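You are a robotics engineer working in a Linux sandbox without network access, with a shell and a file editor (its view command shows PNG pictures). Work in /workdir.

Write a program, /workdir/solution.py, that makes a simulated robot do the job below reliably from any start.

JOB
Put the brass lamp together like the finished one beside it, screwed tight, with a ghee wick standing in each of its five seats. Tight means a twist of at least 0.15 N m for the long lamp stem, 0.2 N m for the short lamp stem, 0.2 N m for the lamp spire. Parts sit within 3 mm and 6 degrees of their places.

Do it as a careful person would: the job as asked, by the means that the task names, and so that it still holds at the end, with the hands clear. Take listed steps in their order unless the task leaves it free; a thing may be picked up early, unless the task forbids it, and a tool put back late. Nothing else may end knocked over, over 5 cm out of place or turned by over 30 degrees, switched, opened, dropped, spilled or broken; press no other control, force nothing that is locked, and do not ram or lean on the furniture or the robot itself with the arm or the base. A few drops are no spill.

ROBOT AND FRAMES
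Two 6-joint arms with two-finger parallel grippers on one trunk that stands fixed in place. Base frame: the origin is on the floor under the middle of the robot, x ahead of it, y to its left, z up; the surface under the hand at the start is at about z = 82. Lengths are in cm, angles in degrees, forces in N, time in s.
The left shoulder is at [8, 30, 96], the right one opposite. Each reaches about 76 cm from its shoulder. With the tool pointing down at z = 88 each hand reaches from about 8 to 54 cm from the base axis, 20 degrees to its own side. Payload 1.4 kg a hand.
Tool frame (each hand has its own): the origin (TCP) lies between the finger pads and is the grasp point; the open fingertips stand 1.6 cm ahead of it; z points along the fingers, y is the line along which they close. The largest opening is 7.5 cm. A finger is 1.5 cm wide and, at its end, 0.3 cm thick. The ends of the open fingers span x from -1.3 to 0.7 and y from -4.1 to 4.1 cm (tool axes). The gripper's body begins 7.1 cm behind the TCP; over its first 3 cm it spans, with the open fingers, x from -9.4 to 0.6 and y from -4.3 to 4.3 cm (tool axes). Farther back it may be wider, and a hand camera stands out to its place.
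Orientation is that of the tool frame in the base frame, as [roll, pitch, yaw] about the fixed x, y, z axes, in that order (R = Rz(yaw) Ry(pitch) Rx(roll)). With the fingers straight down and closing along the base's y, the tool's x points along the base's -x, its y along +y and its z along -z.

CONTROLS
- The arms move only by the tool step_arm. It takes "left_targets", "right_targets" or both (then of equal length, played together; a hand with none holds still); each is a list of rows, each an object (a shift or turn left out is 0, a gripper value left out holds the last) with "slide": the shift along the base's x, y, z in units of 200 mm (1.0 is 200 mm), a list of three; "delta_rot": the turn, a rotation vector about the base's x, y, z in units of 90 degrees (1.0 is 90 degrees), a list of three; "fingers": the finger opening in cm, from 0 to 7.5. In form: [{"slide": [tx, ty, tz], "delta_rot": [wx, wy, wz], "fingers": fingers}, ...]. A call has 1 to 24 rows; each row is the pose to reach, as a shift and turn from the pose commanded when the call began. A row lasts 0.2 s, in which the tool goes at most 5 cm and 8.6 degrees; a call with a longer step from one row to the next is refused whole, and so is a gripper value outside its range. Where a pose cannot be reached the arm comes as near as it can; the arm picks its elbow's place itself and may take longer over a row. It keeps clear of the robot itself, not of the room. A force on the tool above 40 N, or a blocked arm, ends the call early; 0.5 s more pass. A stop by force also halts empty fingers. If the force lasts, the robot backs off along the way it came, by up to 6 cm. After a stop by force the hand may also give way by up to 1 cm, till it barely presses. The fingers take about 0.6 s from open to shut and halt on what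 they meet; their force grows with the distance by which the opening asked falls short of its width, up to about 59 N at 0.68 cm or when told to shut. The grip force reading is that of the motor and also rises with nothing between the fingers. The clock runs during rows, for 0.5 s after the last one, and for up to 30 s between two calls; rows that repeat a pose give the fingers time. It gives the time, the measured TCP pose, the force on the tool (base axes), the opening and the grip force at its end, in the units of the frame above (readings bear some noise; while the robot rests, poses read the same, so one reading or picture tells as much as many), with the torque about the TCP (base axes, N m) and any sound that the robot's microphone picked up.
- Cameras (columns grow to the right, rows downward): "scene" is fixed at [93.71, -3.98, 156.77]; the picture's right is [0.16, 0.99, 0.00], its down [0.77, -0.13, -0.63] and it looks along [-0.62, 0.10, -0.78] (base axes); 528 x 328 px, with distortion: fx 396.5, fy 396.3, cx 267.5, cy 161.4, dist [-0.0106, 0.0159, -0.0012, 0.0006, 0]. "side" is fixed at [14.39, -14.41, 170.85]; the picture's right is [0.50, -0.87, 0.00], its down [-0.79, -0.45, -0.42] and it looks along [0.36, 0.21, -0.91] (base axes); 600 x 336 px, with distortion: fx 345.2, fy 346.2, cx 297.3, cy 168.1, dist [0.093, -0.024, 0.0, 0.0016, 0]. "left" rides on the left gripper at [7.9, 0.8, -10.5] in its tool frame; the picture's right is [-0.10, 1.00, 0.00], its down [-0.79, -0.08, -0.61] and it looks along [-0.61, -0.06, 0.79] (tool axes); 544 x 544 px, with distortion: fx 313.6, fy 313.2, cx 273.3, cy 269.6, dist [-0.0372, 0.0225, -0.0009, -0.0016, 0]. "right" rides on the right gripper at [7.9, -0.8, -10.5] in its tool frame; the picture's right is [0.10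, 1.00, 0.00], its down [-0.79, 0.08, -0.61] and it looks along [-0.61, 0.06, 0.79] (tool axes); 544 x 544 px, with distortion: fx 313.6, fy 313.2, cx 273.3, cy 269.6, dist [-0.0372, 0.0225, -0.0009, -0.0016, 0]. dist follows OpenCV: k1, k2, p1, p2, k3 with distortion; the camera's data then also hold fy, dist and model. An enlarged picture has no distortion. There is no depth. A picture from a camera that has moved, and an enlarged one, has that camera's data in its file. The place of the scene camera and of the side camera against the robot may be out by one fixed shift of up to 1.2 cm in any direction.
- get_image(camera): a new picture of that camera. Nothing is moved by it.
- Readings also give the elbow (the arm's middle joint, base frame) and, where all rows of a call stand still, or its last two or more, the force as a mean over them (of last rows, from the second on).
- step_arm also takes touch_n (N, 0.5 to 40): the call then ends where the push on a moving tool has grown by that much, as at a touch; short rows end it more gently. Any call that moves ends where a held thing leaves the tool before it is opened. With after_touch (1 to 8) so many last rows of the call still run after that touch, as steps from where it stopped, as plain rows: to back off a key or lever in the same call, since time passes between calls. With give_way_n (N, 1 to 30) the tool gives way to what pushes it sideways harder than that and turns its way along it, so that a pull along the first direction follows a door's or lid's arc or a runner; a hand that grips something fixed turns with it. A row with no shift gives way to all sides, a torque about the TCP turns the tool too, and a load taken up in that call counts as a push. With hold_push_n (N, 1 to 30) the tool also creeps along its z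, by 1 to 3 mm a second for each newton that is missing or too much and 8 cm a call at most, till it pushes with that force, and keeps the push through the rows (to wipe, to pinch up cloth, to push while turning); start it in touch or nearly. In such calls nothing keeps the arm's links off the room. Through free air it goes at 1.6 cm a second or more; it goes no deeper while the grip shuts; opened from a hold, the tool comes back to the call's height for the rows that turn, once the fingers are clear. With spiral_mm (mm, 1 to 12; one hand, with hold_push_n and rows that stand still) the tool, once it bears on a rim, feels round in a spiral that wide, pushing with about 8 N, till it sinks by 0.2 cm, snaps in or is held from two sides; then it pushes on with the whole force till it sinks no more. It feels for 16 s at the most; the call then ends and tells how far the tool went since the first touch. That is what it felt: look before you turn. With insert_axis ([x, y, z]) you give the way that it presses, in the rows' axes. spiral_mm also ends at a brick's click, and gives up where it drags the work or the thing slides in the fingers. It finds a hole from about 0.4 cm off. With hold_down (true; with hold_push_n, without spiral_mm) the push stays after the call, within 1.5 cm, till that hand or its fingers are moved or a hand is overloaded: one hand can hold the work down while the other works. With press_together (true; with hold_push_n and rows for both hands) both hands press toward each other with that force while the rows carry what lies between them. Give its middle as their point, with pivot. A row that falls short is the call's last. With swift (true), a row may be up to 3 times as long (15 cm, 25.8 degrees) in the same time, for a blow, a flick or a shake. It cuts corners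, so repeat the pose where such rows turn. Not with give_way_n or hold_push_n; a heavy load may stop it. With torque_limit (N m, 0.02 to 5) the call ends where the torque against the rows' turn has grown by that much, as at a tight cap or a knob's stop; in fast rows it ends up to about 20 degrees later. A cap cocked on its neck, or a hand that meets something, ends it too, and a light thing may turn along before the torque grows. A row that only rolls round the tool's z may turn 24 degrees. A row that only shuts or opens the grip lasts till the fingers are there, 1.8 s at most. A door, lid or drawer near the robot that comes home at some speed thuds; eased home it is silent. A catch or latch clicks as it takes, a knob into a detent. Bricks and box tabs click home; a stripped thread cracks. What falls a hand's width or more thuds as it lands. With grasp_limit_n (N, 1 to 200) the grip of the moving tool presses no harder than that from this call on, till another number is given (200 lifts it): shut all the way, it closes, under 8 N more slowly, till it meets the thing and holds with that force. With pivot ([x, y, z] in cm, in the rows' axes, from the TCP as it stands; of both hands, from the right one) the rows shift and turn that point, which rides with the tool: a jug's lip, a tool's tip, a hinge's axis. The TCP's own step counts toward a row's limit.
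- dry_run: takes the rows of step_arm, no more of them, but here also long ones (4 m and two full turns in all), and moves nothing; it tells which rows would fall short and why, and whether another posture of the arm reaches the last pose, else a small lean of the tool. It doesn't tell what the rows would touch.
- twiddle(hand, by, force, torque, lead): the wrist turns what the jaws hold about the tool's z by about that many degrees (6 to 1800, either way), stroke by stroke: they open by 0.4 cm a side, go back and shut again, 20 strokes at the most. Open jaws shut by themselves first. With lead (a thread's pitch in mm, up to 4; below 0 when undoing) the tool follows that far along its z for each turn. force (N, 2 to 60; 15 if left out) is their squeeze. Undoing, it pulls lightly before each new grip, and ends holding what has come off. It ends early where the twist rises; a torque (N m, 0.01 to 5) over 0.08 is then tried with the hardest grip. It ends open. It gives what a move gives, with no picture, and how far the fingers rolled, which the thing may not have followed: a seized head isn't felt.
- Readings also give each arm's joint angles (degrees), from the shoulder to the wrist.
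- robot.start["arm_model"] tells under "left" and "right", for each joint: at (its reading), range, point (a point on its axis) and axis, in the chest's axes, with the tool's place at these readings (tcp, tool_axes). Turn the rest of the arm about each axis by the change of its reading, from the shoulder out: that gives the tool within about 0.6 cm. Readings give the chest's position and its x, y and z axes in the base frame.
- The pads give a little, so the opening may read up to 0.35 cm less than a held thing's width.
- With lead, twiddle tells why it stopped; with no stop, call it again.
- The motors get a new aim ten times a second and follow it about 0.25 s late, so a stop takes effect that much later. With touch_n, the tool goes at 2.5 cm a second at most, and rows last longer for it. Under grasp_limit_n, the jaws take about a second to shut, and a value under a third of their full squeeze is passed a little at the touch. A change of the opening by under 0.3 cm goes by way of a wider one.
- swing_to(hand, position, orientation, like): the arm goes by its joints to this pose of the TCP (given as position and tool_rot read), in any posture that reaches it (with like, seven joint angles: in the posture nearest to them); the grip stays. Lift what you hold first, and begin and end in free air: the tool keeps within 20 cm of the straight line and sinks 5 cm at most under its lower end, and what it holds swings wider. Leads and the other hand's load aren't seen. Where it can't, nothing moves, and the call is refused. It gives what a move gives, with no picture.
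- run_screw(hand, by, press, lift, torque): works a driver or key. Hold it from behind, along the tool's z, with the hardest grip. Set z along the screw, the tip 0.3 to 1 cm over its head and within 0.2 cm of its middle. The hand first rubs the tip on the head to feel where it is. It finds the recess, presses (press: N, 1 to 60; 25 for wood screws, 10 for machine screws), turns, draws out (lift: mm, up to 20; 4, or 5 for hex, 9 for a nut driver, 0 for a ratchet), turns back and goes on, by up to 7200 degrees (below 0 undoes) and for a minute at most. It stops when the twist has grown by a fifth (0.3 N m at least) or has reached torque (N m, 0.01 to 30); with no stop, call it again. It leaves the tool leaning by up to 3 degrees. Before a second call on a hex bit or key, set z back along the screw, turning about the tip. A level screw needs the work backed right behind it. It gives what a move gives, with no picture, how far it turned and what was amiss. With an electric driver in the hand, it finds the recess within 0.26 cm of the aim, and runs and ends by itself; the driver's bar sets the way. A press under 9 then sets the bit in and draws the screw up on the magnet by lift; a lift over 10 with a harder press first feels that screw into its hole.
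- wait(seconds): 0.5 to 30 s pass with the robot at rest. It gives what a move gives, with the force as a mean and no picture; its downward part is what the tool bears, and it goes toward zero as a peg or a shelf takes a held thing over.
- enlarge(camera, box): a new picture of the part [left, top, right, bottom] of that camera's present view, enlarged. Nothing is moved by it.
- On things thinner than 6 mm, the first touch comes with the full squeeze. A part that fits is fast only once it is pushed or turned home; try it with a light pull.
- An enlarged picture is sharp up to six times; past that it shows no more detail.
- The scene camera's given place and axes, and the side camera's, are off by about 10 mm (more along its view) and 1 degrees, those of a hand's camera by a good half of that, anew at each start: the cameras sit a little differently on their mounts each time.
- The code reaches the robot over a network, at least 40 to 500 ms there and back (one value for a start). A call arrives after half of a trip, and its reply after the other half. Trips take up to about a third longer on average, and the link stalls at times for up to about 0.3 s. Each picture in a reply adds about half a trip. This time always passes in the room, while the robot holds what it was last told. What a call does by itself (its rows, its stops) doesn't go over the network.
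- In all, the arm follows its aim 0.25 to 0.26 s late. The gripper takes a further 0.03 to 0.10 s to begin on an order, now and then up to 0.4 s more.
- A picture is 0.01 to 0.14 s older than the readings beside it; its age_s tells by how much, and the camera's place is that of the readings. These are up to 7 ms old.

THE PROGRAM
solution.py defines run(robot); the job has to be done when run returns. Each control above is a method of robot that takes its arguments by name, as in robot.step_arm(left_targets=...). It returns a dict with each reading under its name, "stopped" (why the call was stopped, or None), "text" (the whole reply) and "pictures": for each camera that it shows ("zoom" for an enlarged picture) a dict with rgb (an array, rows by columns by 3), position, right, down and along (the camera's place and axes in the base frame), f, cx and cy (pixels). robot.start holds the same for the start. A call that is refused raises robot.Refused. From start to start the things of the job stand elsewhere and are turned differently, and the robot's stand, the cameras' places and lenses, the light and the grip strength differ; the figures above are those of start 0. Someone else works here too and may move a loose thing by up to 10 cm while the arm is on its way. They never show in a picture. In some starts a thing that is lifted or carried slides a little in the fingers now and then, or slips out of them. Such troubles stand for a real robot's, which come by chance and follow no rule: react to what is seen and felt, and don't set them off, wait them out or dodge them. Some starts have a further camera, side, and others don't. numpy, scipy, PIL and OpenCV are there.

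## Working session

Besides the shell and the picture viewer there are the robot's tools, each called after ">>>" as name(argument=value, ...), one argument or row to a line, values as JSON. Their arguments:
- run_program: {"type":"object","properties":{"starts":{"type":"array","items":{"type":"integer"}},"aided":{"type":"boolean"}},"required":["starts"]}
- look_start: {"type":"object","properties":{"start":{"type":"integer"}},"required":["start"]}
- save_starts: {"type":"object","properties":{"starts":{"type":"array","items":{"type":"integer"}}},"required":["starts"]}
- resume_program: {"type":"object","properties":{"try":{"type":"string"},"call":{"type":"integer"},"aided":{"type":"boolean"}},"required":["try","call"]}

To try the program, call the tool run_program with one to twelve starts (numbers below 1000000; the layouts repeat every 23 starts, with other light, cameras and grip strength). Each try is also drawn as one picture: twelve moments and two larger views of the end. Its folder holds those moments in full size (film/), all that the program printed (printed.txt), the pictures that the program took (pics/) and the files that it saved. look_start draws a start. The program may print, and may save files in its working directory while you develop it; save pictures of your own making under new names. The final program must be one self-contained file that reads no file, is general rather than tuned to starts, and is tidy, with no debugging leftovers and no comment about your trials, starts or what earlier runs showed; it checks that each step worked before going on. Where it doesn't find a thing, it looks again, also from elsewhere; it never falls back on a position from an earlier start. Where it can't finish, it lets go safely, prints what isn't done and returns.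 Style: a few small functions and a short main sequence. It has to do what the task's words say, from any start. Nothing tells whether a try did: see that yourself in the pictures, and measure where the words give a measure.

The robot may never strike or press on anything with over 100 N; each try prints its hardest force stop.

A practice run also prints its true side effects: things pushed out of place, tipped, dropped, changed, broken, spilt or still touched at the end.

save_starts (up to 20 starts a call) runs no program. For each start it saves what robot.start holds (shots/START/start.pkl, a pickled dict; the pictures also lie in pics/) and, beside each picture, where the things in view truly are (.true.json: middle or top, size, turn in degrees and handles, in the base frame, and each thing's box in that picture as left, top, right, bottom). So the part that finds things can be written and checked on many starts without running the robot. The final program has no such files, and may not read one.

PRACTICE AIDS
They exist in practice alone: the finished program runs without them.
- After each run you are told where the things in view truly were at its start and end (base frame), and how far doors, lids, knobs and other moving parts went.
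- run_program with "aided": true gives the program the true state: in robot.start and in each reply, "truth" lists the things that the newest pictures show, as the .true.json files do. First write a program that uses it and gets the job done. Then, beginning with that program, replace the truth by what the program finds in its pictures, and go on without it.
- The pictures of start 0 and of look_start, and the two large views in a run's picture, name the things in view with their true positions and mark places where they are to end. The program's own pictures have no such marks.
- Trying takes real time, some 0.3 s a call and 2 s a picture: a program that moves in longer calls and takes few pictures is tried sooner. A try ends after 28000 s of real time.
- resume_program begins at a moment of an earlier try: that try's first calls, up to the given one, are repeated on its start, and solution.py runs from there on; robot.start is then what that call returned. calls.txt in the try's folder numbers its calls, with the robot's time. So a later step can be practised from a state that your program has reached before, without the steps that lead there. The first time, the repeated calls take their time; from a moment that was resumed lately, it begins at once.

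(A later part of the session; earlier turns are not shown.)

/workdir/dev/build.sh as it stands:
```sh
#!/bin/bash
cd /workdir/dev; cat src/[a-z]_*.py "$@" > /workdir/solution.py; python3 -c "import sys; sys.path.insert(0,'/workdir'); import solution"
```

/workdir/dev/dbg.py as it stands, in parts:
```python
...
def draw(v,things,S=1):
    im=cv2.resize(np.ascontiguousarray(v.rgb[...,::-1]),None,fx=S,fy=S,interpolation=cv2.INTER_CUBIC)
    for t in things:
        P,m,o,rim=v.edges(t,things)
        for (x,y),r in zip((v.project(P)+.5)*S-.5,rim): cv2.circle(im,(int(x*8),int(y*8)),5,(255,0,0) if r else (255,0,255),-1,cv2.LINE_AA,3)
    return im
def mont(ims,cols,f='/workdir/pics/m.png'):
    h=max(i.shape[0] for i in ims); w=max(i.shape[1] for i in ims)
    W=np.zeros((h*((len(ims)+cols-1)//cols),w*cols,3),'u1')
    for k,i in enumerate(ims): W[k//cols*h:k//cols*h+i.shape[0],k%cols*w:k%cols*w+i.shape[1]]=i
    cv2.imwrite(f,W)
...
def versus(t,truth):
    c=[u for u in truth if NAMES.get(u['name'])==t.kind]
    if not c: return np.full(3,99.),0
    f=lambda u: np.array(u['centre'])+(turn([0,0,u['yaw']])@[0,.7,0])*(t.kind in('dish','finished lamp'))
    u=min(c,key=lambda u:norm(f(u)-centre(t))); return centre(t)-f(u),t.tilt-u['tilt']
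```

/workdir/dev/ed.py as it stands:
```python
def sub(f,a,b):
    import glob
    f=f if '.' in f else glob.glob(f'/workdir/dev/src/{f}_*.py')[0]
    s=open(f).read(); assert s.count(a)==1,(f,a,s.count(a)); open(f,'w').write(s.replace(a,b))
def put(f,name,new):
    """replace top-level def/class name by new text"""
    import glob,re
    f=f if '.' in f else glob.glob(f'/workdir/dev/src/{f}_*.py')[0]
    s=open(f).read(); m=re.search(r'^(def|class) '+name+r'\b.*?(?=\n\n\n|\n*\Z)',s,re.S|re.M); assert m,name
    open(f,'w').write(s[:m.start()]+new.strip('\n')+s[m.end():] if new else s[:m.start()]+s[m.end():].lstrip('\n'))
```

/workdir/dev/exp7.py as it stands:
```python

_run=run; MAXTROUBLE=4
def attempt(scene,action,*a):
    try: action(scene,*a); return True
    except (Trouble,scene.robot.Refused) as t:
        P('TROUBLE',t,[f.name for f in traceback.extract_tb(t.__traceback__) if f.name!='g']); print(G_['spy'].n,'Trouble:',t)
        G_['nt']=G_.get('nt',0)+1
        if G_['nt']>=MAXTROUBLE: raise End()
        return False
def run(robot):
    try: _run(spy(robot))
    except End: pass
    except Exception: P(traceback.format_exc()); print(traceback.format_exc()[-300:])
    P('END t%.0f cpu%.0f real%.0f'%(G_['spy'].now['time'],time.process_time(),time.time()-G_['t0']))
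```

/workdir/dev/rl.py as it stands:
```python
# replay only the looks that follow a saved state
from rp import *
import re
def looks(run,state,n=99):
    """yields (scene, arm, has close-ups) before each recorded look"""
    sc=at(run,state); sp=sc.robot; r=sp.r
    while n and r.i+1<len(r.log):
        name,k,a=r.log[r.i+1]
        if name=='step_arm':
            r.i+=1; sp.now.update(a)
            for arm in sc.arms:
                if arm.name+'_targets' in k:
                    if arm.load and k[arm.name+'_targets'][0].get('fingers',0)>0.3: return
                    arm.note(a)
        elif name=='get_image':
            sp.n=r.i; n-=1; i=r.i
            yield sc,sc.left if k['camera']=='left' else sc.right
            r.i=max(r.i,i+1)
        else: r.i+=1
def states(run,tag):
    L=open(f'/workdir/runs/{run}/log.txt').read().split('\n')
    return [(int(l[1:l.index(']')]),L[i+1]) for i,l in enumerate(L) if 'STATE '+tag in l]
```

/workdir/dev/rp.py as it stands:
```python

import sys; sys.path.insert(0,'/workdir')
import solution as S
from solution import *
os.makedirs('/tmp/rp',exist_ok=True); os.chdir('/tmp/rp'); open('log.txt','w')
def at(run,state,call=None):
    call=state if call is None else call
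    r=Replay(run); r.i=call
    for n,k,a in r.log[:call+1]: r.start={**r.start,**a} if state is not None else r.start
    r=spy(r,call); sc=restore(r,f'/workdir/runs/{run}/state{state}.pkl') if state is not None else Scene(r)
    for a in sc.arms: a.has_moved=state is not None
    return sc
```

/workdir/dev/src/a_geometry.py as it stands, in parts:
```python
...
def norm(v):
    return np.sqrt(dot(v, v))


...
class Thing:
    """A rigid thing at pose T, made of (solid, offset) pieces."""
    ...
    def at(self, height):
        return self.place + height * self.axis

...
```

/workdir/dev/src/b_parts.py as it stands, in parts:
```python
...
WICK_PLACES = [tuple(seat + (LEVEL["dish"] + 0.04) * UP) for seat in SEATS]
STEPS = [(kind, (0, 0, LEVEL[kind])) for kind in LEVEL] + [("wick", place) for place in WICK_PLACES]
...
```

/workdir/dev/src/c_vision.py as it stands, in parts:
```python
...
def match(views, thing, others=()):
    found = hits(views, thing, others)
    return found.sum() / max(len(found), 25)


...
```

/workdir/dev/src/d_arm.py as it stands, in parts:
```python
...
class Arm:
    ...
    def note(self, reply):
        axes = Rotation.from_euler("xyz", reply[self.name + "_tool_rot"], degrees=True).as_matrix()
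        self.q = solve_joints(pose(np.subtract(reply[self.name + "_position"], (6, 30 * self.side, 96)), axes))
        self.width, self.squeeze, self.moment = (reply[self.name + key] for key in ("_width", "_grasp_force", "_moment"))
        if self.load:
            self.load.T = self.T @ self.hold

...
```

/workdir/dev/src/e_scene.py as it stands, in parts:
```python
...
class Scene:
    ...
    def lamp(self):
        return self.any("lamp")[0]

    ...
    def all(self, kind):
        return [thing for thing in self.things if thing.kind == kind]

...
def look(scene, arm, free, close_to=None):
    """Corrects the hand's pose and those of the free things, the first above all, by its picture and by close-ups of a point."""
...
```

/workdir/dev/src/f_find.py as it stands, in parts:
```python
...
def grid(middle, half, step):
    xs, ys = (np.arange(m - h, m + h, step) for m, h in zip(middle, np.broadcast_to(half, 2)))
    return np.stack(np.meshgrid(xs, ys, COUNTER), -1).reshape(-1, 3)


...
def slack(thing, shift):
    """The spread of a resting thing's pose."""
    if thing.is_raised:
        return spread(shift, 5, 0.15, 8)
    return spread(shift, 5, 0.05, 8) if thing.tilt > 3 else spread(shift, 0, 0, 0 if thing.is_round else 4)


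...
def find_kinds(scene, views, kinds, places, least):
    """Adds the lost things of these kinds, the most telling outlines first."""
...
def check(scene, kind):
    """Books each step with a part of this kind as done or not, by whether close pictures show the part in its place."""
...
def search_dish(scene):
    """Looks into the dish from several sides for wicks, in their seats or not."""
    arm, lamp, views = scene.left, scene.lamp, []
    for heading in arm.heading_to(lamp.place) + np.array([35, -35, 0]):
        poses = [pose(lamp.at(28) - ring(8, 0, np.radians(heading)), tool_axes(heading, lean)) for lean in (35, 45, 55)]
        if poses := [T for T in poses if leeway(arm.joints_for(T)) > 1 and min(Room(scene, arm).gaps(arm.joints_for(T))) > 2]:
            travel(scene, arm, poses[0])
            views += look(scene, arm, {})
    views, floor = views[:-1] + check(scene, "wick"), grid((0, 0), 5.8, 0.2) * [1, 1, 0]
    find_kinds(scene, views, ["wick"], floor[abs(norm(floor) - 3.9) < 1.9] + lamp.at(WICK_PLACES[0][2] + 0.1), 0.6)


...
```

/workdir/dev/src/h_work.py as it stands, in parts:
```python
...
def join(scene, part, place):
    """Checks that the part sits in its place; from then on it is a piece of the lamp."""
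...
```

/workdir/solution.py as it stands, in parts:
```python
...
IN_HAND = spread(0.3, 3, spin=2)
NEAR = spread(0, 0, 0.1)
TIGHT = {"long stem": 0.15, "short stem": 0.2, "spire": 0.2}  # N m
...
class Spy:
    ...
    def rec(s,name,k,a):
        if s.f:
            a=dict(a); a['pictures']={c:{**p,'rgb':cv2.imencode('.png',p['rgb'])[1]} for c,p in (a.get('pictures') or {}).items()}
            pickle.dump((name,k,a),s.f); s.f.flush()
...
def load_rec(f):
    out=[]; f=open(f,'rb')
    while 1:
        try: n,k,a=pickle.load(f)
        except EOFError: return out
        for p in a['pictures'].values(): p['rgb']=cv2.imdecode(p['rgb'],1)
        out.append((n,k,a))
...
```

```bash
cd /workdir/dev; ./build.sh dbg.py dbg2.py exp7.py; cat t15.sh t15.py t16.sh t16.py lg.sh; ls ../runs/020_start91/*.pkl; ./lg.sh 020_start91 590 700 200 | cut -c1-200
```

```text
export OMP_NUM_THREADS=1
python3 t15.py 0 > /tmp/a0 & python3 t15.py 1 > /tmp/a1; wait; cat /tmp/a0 /tmp/a1 | sort > /tmp/t15_$1
python3 - <<F
import re,numpy as np,collections
R=collections.defaultdict(list)
for l in open('/tmp/t15_$1'):
    m=re.match(r'\S+ \d+ (.*) \[(.*)\]',l)
    if m: R[m[1]].append(np.array(m[2].split(),float))
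    else: print(l.strip())
for k,v in R.items(): v=np.array(v); print(k,len(v),'mean',v.mean(0).round(2),'sd',v.std(0).round(2),'max',abs(v).max(0).round(2))
F
# pick-up accuracy: predicted hold against the hold found later from three views
import sys; sys.path.insert(0,'/workdir/dev')
from rl import *
import glob
R=collections.defaultdict(list)
for d in sorted(glob.glob('/workdir/runs/01[789]_*'))[int(sys.argv[1])::2]:
    run=d.split('/')[-1]; txt=open(d+'/log.txt').read().split('\n')
    if len(txt)<40: continue
    log=load_rec(d+'/rec.pkl'); S.load_rec=lambda f:log
    for n,l in states(run,'move'):
        kind=re.search(r'carry_out (.*) (left|right) take',l)[1]
        later=[x for x in txt if x.startswith('[') and int(x[1:x.index(']')])>n]
        hs=[x for x in later if 'hold[' in x][:2]; lk=[x for x in later if ' look ' in x]
        if len(hs)<2 or '/' not in hs[0] or int(hs[1][1:hs[1].index(']')])>n+40: continue
        h=np.mean([np.array(re.search(r'hold\[(.*?)\]',x)[1].split(),float) for x in hs],0)
        p0=np.array(re.search(r' d[0-9.]+ \[(.*?)\]',lk[0])[1].split(),float)
        try:
          for sc,arm in looks(run,n,3):
            t=min(sc.all(kind),key=lambda t:norm(t.place-p0))
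            S.look(sc,arm,{t:S.slack(t,.3)+ (S.NEAR if hasattr(S,'NEAR') else 0)})
        except Exception as e: print(run,n,kind,repr(e)); continue
        r=sc.robot.r; i=r.i
        while 'grasp_limit_n' not in log[i][1]: i+=1
        arm.note(log[i][2]); e=inner(arm.T,t.at(t.grip.height))-h
        print(run,n,kind,e,'tip%.2f'%norm(arm.tip[:3,3]),'z%.2f'%(t.place[2]-sc.ground(t.place)),flush=True)
export OMP_NUM_THREADS=1
python3 t16.py 0 > /tmp/a0 & python3 t16.py 1 > /tmp/a1; wait; cat /tmp/a0 /tmp/a1 | sort > /tmp/t16_$1
# fit_on looks: error of the load against the lamp
import sys; sys.path.insert(0,'/workdir/dev')
from rl import *
import glob
for d in sorted(glob.glob('/workdir/runs/01[89]_*'),key=lambda d:-os.path.getsize(d+'/log.txt'))[:4][int(sys.argv[1])::2]:
    run=d.split('/')[-1]; txt=open(d+'/log.txt').read().split('\n')
    log=load_rec(d+'/rec.pkl'); S.load_rec=lambda f:log
    for n,l in states(run,'fit'):
        out=[]; t0=time.process_time()
        m=re.search(r'fit_on \[(.*)\] (.*)',l); place=np.array(m[1].split(),float)
        try:
          for sc,arm in looks(run,n,7):
            t=arm.load
            S.look(sc,arm,{t:S.IN_HAND,sc.lamp:S.slack(sc.lamp,.15)},outer(sc.lamp.T,place+float(m[2])*UP))
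            tr_=[u for i in range(sc.robot.r.i-2,sc.robot.r.i+1) for u in log[i][2].get('truth') or []]
            out.append(norm(versus(t,tr_)[0]-versus(Thing('foot',sc.lamp.T),tr_)[0]))
        except (Exception,End) as e: out.append(99); print(repr(e))
        print(run,n,t.kind,np.array(out),'%.1fs'%((time.process_time()-t0)/len(out)),flush=True)
#!/bin/bash
# lg.sh run from to
awk -v a=$2 -v b=$3 'match($0,/^\[[0-9]+\]/){n=substr($0,2,RLENGTH-2)+0} n>=a&&n<=b' /workdir/runs/$1/log.txt | sed -E 's/\| lamp m([0-9\/]+) d[0-9.]+ (\[[^]]*\]) tilt[0-9.]+( e\[[^]]*\])?( dt-?[0-9]+)?/| L m\1 \2\3/; s/look (.) tip [0-9.]+ [0-9.]+ /\1/; s/ trim\[.*//; s/ +/ /g' | cut -c1-${4:-190}
../runs/020_start91/rec.pkl
../runs/020_start91/state179.pkl
../runs/020_start91/state188.pkl
../runs/020_start91/state213.pkl
../runs/020_start91/state224.pkl
../runs/020_start91/state255.pkl
../runs/020_start91/state354.pkl
../runs/020_start91/state364.pkl
../runs/020_start91/state39.pkl
../runs/020_start91/state406.pkl
../runs/020_start91/state415.pkl
../runs/020_start91/state466.pkl
../runs/020_start91/state572.pkl
../runs/020_start91/state58.pkl
../runs/020_start91/state585.pkl
../runs/020_start91/state632.pkl
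../runs/020_start91/state698.pkl
../runs/020_start91/state709.pkl
../runs/020_start91/state71.pkl
../runs/020_start91/state86.pkl
[593] free_hand right
[593] survey 
[632] l| L m77/73/68 [50.49 15.46 82. ] e[-0.61 -0.64 0. ]
[632] -> survey 11 views lost [] done 5 
 finis m69 [45.17 35.87 82. ] tilt0 e[-1.12 -0.64 0. ] dt0 
 wick m80 [ 51.02 -36.25 82. ] tilt0 e[ 0.52 -0.85 0.01] dt0 
 wick m95 [ 30.94 -12.27 83.6 ] tilt118 e[-0.09 -1.26 0.05] dt1 
 wick m77 [34.69 -2.1 82.9 ] tilt0 e[-0.31 -1.1 0.01] dt0 
 lamp m72 [50.49 15.43 82. ] tilt0 e[-0.61 -0.67 0. ] dt0 
 wick m75 [33.69 -5.93 82.9 ] tilt0 e[-0.21 -1.13 0.01] dt0 
 wick m32 [ 46.86 19.08 100.87] tilt117 e[-2.33 -1.79 -0.16] dt27
[632] STATE wick t1177 cpu316 real1885
[632] set_wick 
[632] STATE move t1177 cpu318 real1887
[632] carry_out wick left take[ 0.71 -23.58 32. 148.68] leave[ 0.66 -139.38 4. 120.68] to [33.2 13.7 83.53] tilt117
[634] l| wick m64 d0.94 [ 45.96 18.9 100.64] tilt134.2 e[-3.61 -2.09 -0.79] dt44
[636] l| wick m57 d0.41 [ 45.73 18.92 100.3 ] tilt134.3 e[-4.04 -2.27 -1.12] dt44
[638] l| wick m51 d2.83 [ 48.21 18.07 101.38] tilt132.4 e[-1.57 -3.08 0.09] dt42
[652] -> grip w2.62 f5.2 at[ 0.57 -1.42 0.68]
[653] -> pick_up w2.57 F[-11.7 1.2 0.1] short[ 0.14 0.46 -0.97 -5.15 1.13 0.67] sag[-0. -0. -0. -0. -0. 0.] [ 49.31 19.24 101.66] e[-4.21 -0.59 0.34] dt34
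[653] put_down 
[655] TROUBLE the left arm was stopped: stopped in row 8 (left hand): the held thing left the tool; the commanded pose is now the measured one ['attempt', 'assemble', 'set_wick', 'bring', 'carry_out',
[655] free_hand left
[661] free_hand right
[661] survey 
[698] l| L m73/67/70 [52.91 16.18 82. ] e[-0.69 -0.52 0. ]
[698] -> survey 11 views lost ['wick'] done 5 
 finis m68 [45.09 35.88 82. ] tilt0 e[-1.2 -0.64 0. ] dt0 
 wick m77 [ 51.03 -36.23 82. ] tilt0 e[ 0.53 -0.83 0.01] dt0 
 wick m94 [ 30.88 -12.28 83.64] tilt118 e[-0.14 -1.27 0.09] dt1 
 lamp m70 [52.93 16.15 82. ] tilt0 e[-0.67 -0.55 0. ] dt0 
 wick m68 [34.62 -2.12 82.9 ] tilt0 e[-0.38 -1.12 0.01] dt0 
 wick m68 [33.64 -5.94 82.9 ] tilt0 e[-0.26 -1.14 0.01] dt0
[698] STATE wick t1293 cpu372 real2083
[698] set_wick 
[698] STATE move t1293 cpu372 real2085
[698] carry_out wick left take[ 1.49 -73.01 44. 44. ] leave[ 0.7 -44.85 44. 44. ] to [52.67 20.76 99.22] tilt0
[700] l| wick m86 d0.29 [34.73 -2.39 82.96] tilt0.0 e[-0.27 -1.39 0.07] dt0
```

```bash
cd /workdir/dev; ls ../runs/020_start63/state* ../runs/020_start52/state* ../runs/020_start73/state* | tr '\n' ' ' | sed 's#../runs/020_##g'; cat > t18.py <<'E'
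import sys; sys.path.insert(0,'/workdir/dev')
from rl import *
ims=[]
for run,st,call in [('020_start91',632,629),('020_start91',698,695),('020_start63',673,670),('020_start63',723,720),('020_start52',751,748)]:
    try: sc=at(run,st,call)
    except FileNotFoundError: print('no state',run,st); continue
    sc.things=[t for t in sc.things if not t.is_raised]
    if 'wick' not in sc.lost: sc.things.remove(sc.all('wick')[0])
    t0=time.process_time()
    views=S.check(sc,'wick'); floor=grid((0,0),5.8,.2)*[1,1,0]; n=len(sc.things)
    S.find_kinds(sc,views,['wick'],floor[abs(norm(floor)-3.9)<1.9]+sc.lamp.at(WICK_PLACES[0][2]+.1),float(sys.argv[1]))
    log=sc.robot.r.log; tr_=[u for i in range(call+1,call+4) for u in log[i][2].get('truth') or []]
    print(run,st,len(views),'done',len(sc.done),'%.0fs'%(time.process_time()-t0),[(u['centre'],u['tilt']) for u in log[call+1][2]['truth'] if u['name']=='ghee wick' and u['centre'][2]>95])
    for t in sc.things[n:]: print('   ',t.place,t.tilt,[round(match([v],t,sc.things),2) for v in views],match(views,t,sc.things),versus(t,tr_),versus(Thing('foot',sc.lamp.T),tr_))
    if '91' in run: ims+=[cv2.resize(draw(v,sc.things),None,fx=500/v.size[1],fy=500/v.size[1]) for v in views]
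mont(ims,3)
E
python3 t18.py 0.4
```

```text
start52/state117.pkl start52/state212.pkl start52/state233.pkl start52/state245.pkl start52/state270.pkl start52/state280.pkl start52/state310.pkl start52/state39.pkl start52/state418.pkl start52/state428.pkl start52/state462.pkl start52/state472.pkl start52/state518.pkl start52/state60.pkl start52/state629.pkl start52/state639.pkl start52/state658.pkl start52/state751.pkl start52/state790.pkl start52/state82.pkl start52/state827.pkl start52/state97.pkl start63/state166.pkl start63/state176.pkl start63/state216.pkl start63/state227.pkl start63/state277.pkl start63/state376.pkl start63/state387.pkl start63/state39.pkl start63/state411.pkl start63/state421.pkl start63/state453.pkl start63/state51.pkl start63/state558.pkl start63/state571.pkl start63/state621.pkl start63/state673.pkl start63/state68.pkl start63/state723.pkl start63/state785.pkl start73/state202.pkl start73/state213.pkl start73/state269.pkl start73/state281.pkl start73/state309.pkl start73/state39.pkl start73/state415.pkl start73/state426.pkl start73/state60.pkl start73/state73.pkl start73/state89.pkl 020_start91 632 3 done 5 7s [([50.5, 20.3, 100.3], 90)]
    [ 48.3   19.21 100.33] 91.27323447979117 [np.float64(0.61), np.float64(0.8), np.float64(0.9)] 0.7590361445783133 (array([-0.66, -0.59, -0.  ]), np.float64(1.2732344797911708)) (array([-0.63, -0.61,  0.  ]), np.float64(1.954832928471007e-06))
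020_start91 698 3 done 5 9s [([52.9, 20.5, 100.3], 90)]
    [ 53.21  21.13 100.31] 90.00905952792853 [np.float64(0.6), np.float64(0.6), np.float64(0.94)] 0.6847826086956522 (array([-0.84, -0.5 ,  0.01]), np.float64(0.009059527928528155)) (array([-0.75, -0.47,  0.  ]), np.float64(1.2778570253005761e-06))
020_start63 673 3 done 6 7s [([54.7, 26.7, 100.8], 0)]
    [ 58.03  21.73 100.45] 95.50538811104961 [np.float64(0.0), np.float64(0.54), np.float64(0.24)] 0.4230769230769231 (array([ 1.8 , -4.5 , -0.51]), np.float64(95.50538811104961)) (array([0.45, 0.65, 0.  ]), np.float64(1.2009301307014784e-06))
020_start63 723 3 done 6 7s [([54.7, 26.7, 100.8], 0)]
    [ 58.04  21.71 100.43] 94.78385058331237 [np.float64(0.0), np.float64(0.52), np.float64(0.24)] 0.4140625 (array([ 1.8 , -4.53, -0.5 ]), np.float64(94.78385058331237)) (array([0.45, 0.62, 0.  ]), np.float64(1.8789879901890726e-06))
020_start52 751 3 done 6 8s [([53.4, 13.9, 100.8], 0)]
    [ 47.65  18.32 101.12] 123.38397721829672 [np.float64(0.91), np.float64(0.24), np.float64(0.4)] 0.4375 (array([-4.41,  4.36, -0.56]), np.float64(123.38397721829672)) (array([1.03, 0.61, 0.  ]), np.float64(5.841549587727882e-06))
```

```bash
cd /workdir/dev; ./lg.sh 020_start73 440 470 220; python3 - <<'E'
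import sys; sys.path.insert(0,'/workdir')
from solution import *
log=load_rec('/workdir/runs/020_start73/rec.pkl')
print([(i,log[i][0]) for i in range(450,470)])
E
```

```text
[446] l| dish m80/67/68 d0.06 [ 47.98 18.34 102.74] tilt0.1 e[-0.15 -0.31 0.04] dt0 | L m73/39/70 [48.1 18.29 82. ] e[-0.1 -0.41 0. ] hold[-0.09 -0. 0.48]
[450] l| dish m80/71/77 d0.06 [ 48.14 18.32 101.81] tilt1.3 e[-0.06 -0.34 0.11] dt0 | L m68/40/67 [48.11 18.29 82. ] e[-0.09 -0.41 0. ] hold[-0.09 -0.01 0.48]
[454] l| dish m77/70/68 d0.20 [48.18 18.45 98.61] tilt0.3 e[-0.06 -0.3 0.11] dt-1 | L m64/24/69 [48.11 18.3 82. ] e[-0.09 -0.4 0. ] hold[-0.09 -0. 0.49]
[458] l| L m52 [48.09 19.12 82. ] e[-0.11 0.42 0. ] | dish m78 d0.18 [48.06 18.38 98.37] tilt0.4 e[-0.08 -0.37 -0.13] dt0
[461] l| L m31/31/79 [48.34 18.91 82. ] e[0.14 0.21 0. ] | dish m77/77/70 d0.21 [48.02 18.45 98.56] tilt0.2 e[-0.11 -0.3 0.06] dt0
[461] TROUBLE the dish does not sit in its place ['attempt', 'assemble', 'mount', 'join']
[461] free_hand left
[463] free_hand right
[463] survey 
[(450, 'enlarge'), (451, 'step_arm'), (452, 'get_image'), (453, 'enlarge'), (454, 'enlarge'), (455, 'step_arm'), (456, 'step_arm'), (457, 'step_arm'), (458, 'get_image'), (459, 'get_image'), (460, 'enlarge'), (461, 'enlarge'), (462, 'step_arm'), (463, 'step_arm'), (464, 'enlarge'), (465, 'enlarge'), (466, 'enlarge'), (467, 'enlarge'), (468, 'enlarge'), (469, 'enlarge')]
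```

```bash
cd /workdir/dev; time bash t15.sh x
```

```text
collar 9 mean [ 0.15 -0.05 -0.06] sd [0.07 0.07 0.08] max [0.28 0.18 0.16]
long stem 9 mean [0.12 0.01 0.02] sd [0.09 0.06 0.04] max [0.3  0.12 0.09]
short stem 4 mean [ 0.16 -0.04 -0.08] sd [0.05 0.06 0.06] max [0.21 0.13 0.18]
dish 4 mean [ 0.08 -0.06  0.03] sd [0.05 0.05 0.03] max [0.14 0.11 0.06]
spire 4 mean [ 0.1  -0.01 -0.02] sd [0.04 0.06 0.02] max [0.14 0.09 0.06]
wick 14 mean [ 0.06 -0.04 -0.01] sd [0.09 0.12 0.19] max [0.24 0.33 0.39]
real	1m7.910s
user	1m34.489s
sys	0m1.665s
```

```bash
cd /workdir/dev; ls /tmp/t15_* /tmp/t16_*; grep wick /tmp/t15_x; sed -i 's/^NEAR = spread(0, 0, 0.1)/NEAR = spread(0, 0, 0.0)/' ../solution.py; bash t15.sh y; grep wick /tmp/t15_y;  ./build.sh dbg.py dbg2.py exp7.py
```

```text
/tmp/t15_b
/tmp/t15_c
/tmp/t15_old
/tmp/t15_x
/tmp/t16_a
/tmp/t16_b
018_start59 607 wick [ 0.02 -0.14  0.03] tip0.16 z0.02
018_start59 657 wick [ 0.03 -0.    0.01] tip0.28 z-0.04
018_start59 699 wick [ 0.13  0.04 -0.27] tip0.31 z0.07
018_start59 763 wick [-0.04  0.08  0.27] tip0.33 z0.07
018_start67 654 wick [ 0.01 -0.04 -0.15] tip0.19 z0.11
018_start67 714 wick [ 0.24 -0.11  0.08] tip0.39 z0.07
018_start67 746 wick [-0.   -0.05  0.15] tip0.32 z0.00
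018_start67 776 wick [-0.09 -0.33  0.39] tip0.23 z-0.02
018_start67 806 wick [ 0.11 -0.17 -0.12] tip0.20 z0.23
019_start53 756 wick [ 0.17 -0.01 -0.31] tip0.23 z0.02
019_start53 847 wick [ 0.03  0.13 -0.06] tip0.47 z0.28
019_start53 879 wick [0.03 0.1  0.12] tip0.44 z0.11
019_start58 572 wick [ 0.15 -0.04 -0.18] tip0.44 z0.03
019_start58 621 wick [ 0.09  0.04 -0.09] tip0.23 z0.05
collar 9 mean [ 0.08 -0.07  0.12] sd [0.07 0.07 0.08] max [0.19 0.2  0.3 ]
long stem 9 mean [0.1  0.01 0.1 ] sd [0.09 0.06 0.07] max [0.23 0.11 0.22]
short stem 4 mean [ 0.05 -0.05  0.11] sd [0.05 0.06 0.13] max [0.13 0.14 0.27]
dish 4 mean [ 0.08 -0.06  0.04] sd [0.05 0.05 0.03] max [0.14 0.11 0.07]
spire 4 mean [ 0.08 -0.01  0.03] sd [0.05 0.06 0.05] max [0.14 0.09 0.11]
wick 14 mean [ 0.02 -0.05  0.14] sd [0.1  0.12 0.24] max [0.18 0.36 0.54]
018_start59 607 wick [ 0.   -0.14  0.08] tip0.16 z0.00
018_start59 657 wick [ 0.08  0.02 -0.14] tip0.27 z0.00
018_start59 699 wick [ 0.06  0.02 -0.11] tip0.31 z0.00
018_start59 763 wick [-0.1   0.06  0.44] tip0.34 z0.00
018_start67 654 wick [-0.06 -0.05  0.05] tip0.19 z0.00
018_start67 714 wick [ 0.18 -0.12  0.23] tip0.39 z0.00
018_start67 746 wick [-0.   -0.05  0.16] tip0.32 z0.00
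018_start67 776 wick [-0.12 -0.36  0.54] tip0.27 z0.00
018_start67 806 wick [ 0.03 -0.17  0.12] tip0.40 z0.00
019_start53 756 wick [ 0.16 -0.01 -0.26] tip0.23 z0.00
019_start53 847 wick [-0.15  0.1   0.49] tip0.48 z0.00
019_start53 879 wick [-0.05  0.08  0.37] tip0.45 z0.00
019_start58 572 wick [ 0.13 -0.05 -0.1 ] tip0.43 z0.00
019_start58 621 wick [0.05 0.03 0.05] tip0.23 z0.00
```

```bash
cd /workdir/dev; grep wick /tmp/t15_c; cat > t19.py <<'E'
import sys; sys.path.insert(0,'/workdir/dev')
from rl import *
run='020_start73'
for sc,arm in looks(run,426):
    t=arm.load; S.look(sc,arm,{t:S.IN_HAND,sc.lamp:S.slack(sc.lamp,.3)},sc.lamp.at(20))
r=sc.robot.r; log=r.log; arm.load=None; arm.note(log[457][2]); r.i=458; sc.robot.n=458
S.join(sc,t,STEPS[3][1]); print(sc.done, sc.lamp.place)
E
python3 t19.py; tail -3 /tmp/rp/log.txt
```

```text
018_start59 607 wick [-0.01 -0.14  0.11] tip0.16 z0.00
018_start59 657 wick [ 0.09  0.04 -0.16] tip0.34 z0.00
018_start59 699 wick [0.01 0.02 0.01] tip0.37 z0.00
018_start59 763 wick [-0.19  0.04  0.65] tip0.50 z0.00
018_start67 654 wick [-0.08 -0.05  0.09] tip0.22 z0.00
018_start67 714 wick [ 0.18 -0.12  0.28] tip0.38 z0.00
018_start67 746 wick [ 0.01 -0.04  0.23] tip0.36 z0.00
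018_start67 776 wick [-0.06 -0.29  0.37] tip0.24 z0.00
018_start67 806 wick [ 0.07 -0.14  0.  ] tip0.53 z0.00
019_start53 756 wick [ 0.14 -0.01 -0.22] tip0.22 z0.00
019_start53 847 wick [-0.18  0.11  0.5 ] tip0.50 z0.00
019_start53 879 wick [-0.04  0.09  0.38] tip0.44 z0.00
019_start58 572 wick [ 0.1  -0.05 -0.04] tip0.45 z0.00
019_start58 621 wick [0.02 0.03 0.12] tip0.20 z0.00
[('long stem', (0, 0, 3.2)), ('collar', (0, 0, 10.22)), ('short stem', (0, 0, 11.74)), ('dish', (0, 0, 16.56))] [48.05 18.44 82.  ]
[450]  look l tip 0.34 0.5 | dish m79/70/78 d0.04 [ 48.09  18.29 101.73] tilt1.3 e[-0.12 -0.37  0.03] dt0 | lamp m70/46/88 d0.01 [48.04 18.28 82.  ] tilt0.0 e[-0.16 -0.42  0.  ] dt0 hold[-0.08 -0.01  0.48] trim[-0.03 -0.17  0.05 -0.07 -0.01 -0.05] sag-3.8
[454]  look l tip 0.37 0.6 | dish m77/68/68 d0.20 [48.13 18.44 98.57] tilt0.4 e[-0.11 -0.32  0.07] dt-1 | lamp m65/29/79 d0.02 [48.05 18.29 82.  ] tilt0.0 e[-0.15 -0.41  0.  ] dt0 hold[-0.09  0.01  0.5 ] trim[-0.03 -0.17  0.05 -0.07 -0.01 -0.05] sag-4.1
[461]  look l tip 0.30 0.4 | lamp m77/69/70 d0.15 [48.05 18.44 82.  ] tilt0.0 e[-0.15 -0.26  0.  ] dt0
```

```bash
cd /workdir/dev; python3 - <<'E'
from ed import *
sub('f','WICK_PLACES[0][2] + 0.1), 0.6)','WICK_PLACES[0][2] + 0.1), 0.55)')
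E
./build.sh dbg.py dbg2.py exp7.py; df -h /workdir | tail -1
```

```text
/dev/vda        252G  7.1G   75G   9% /
```

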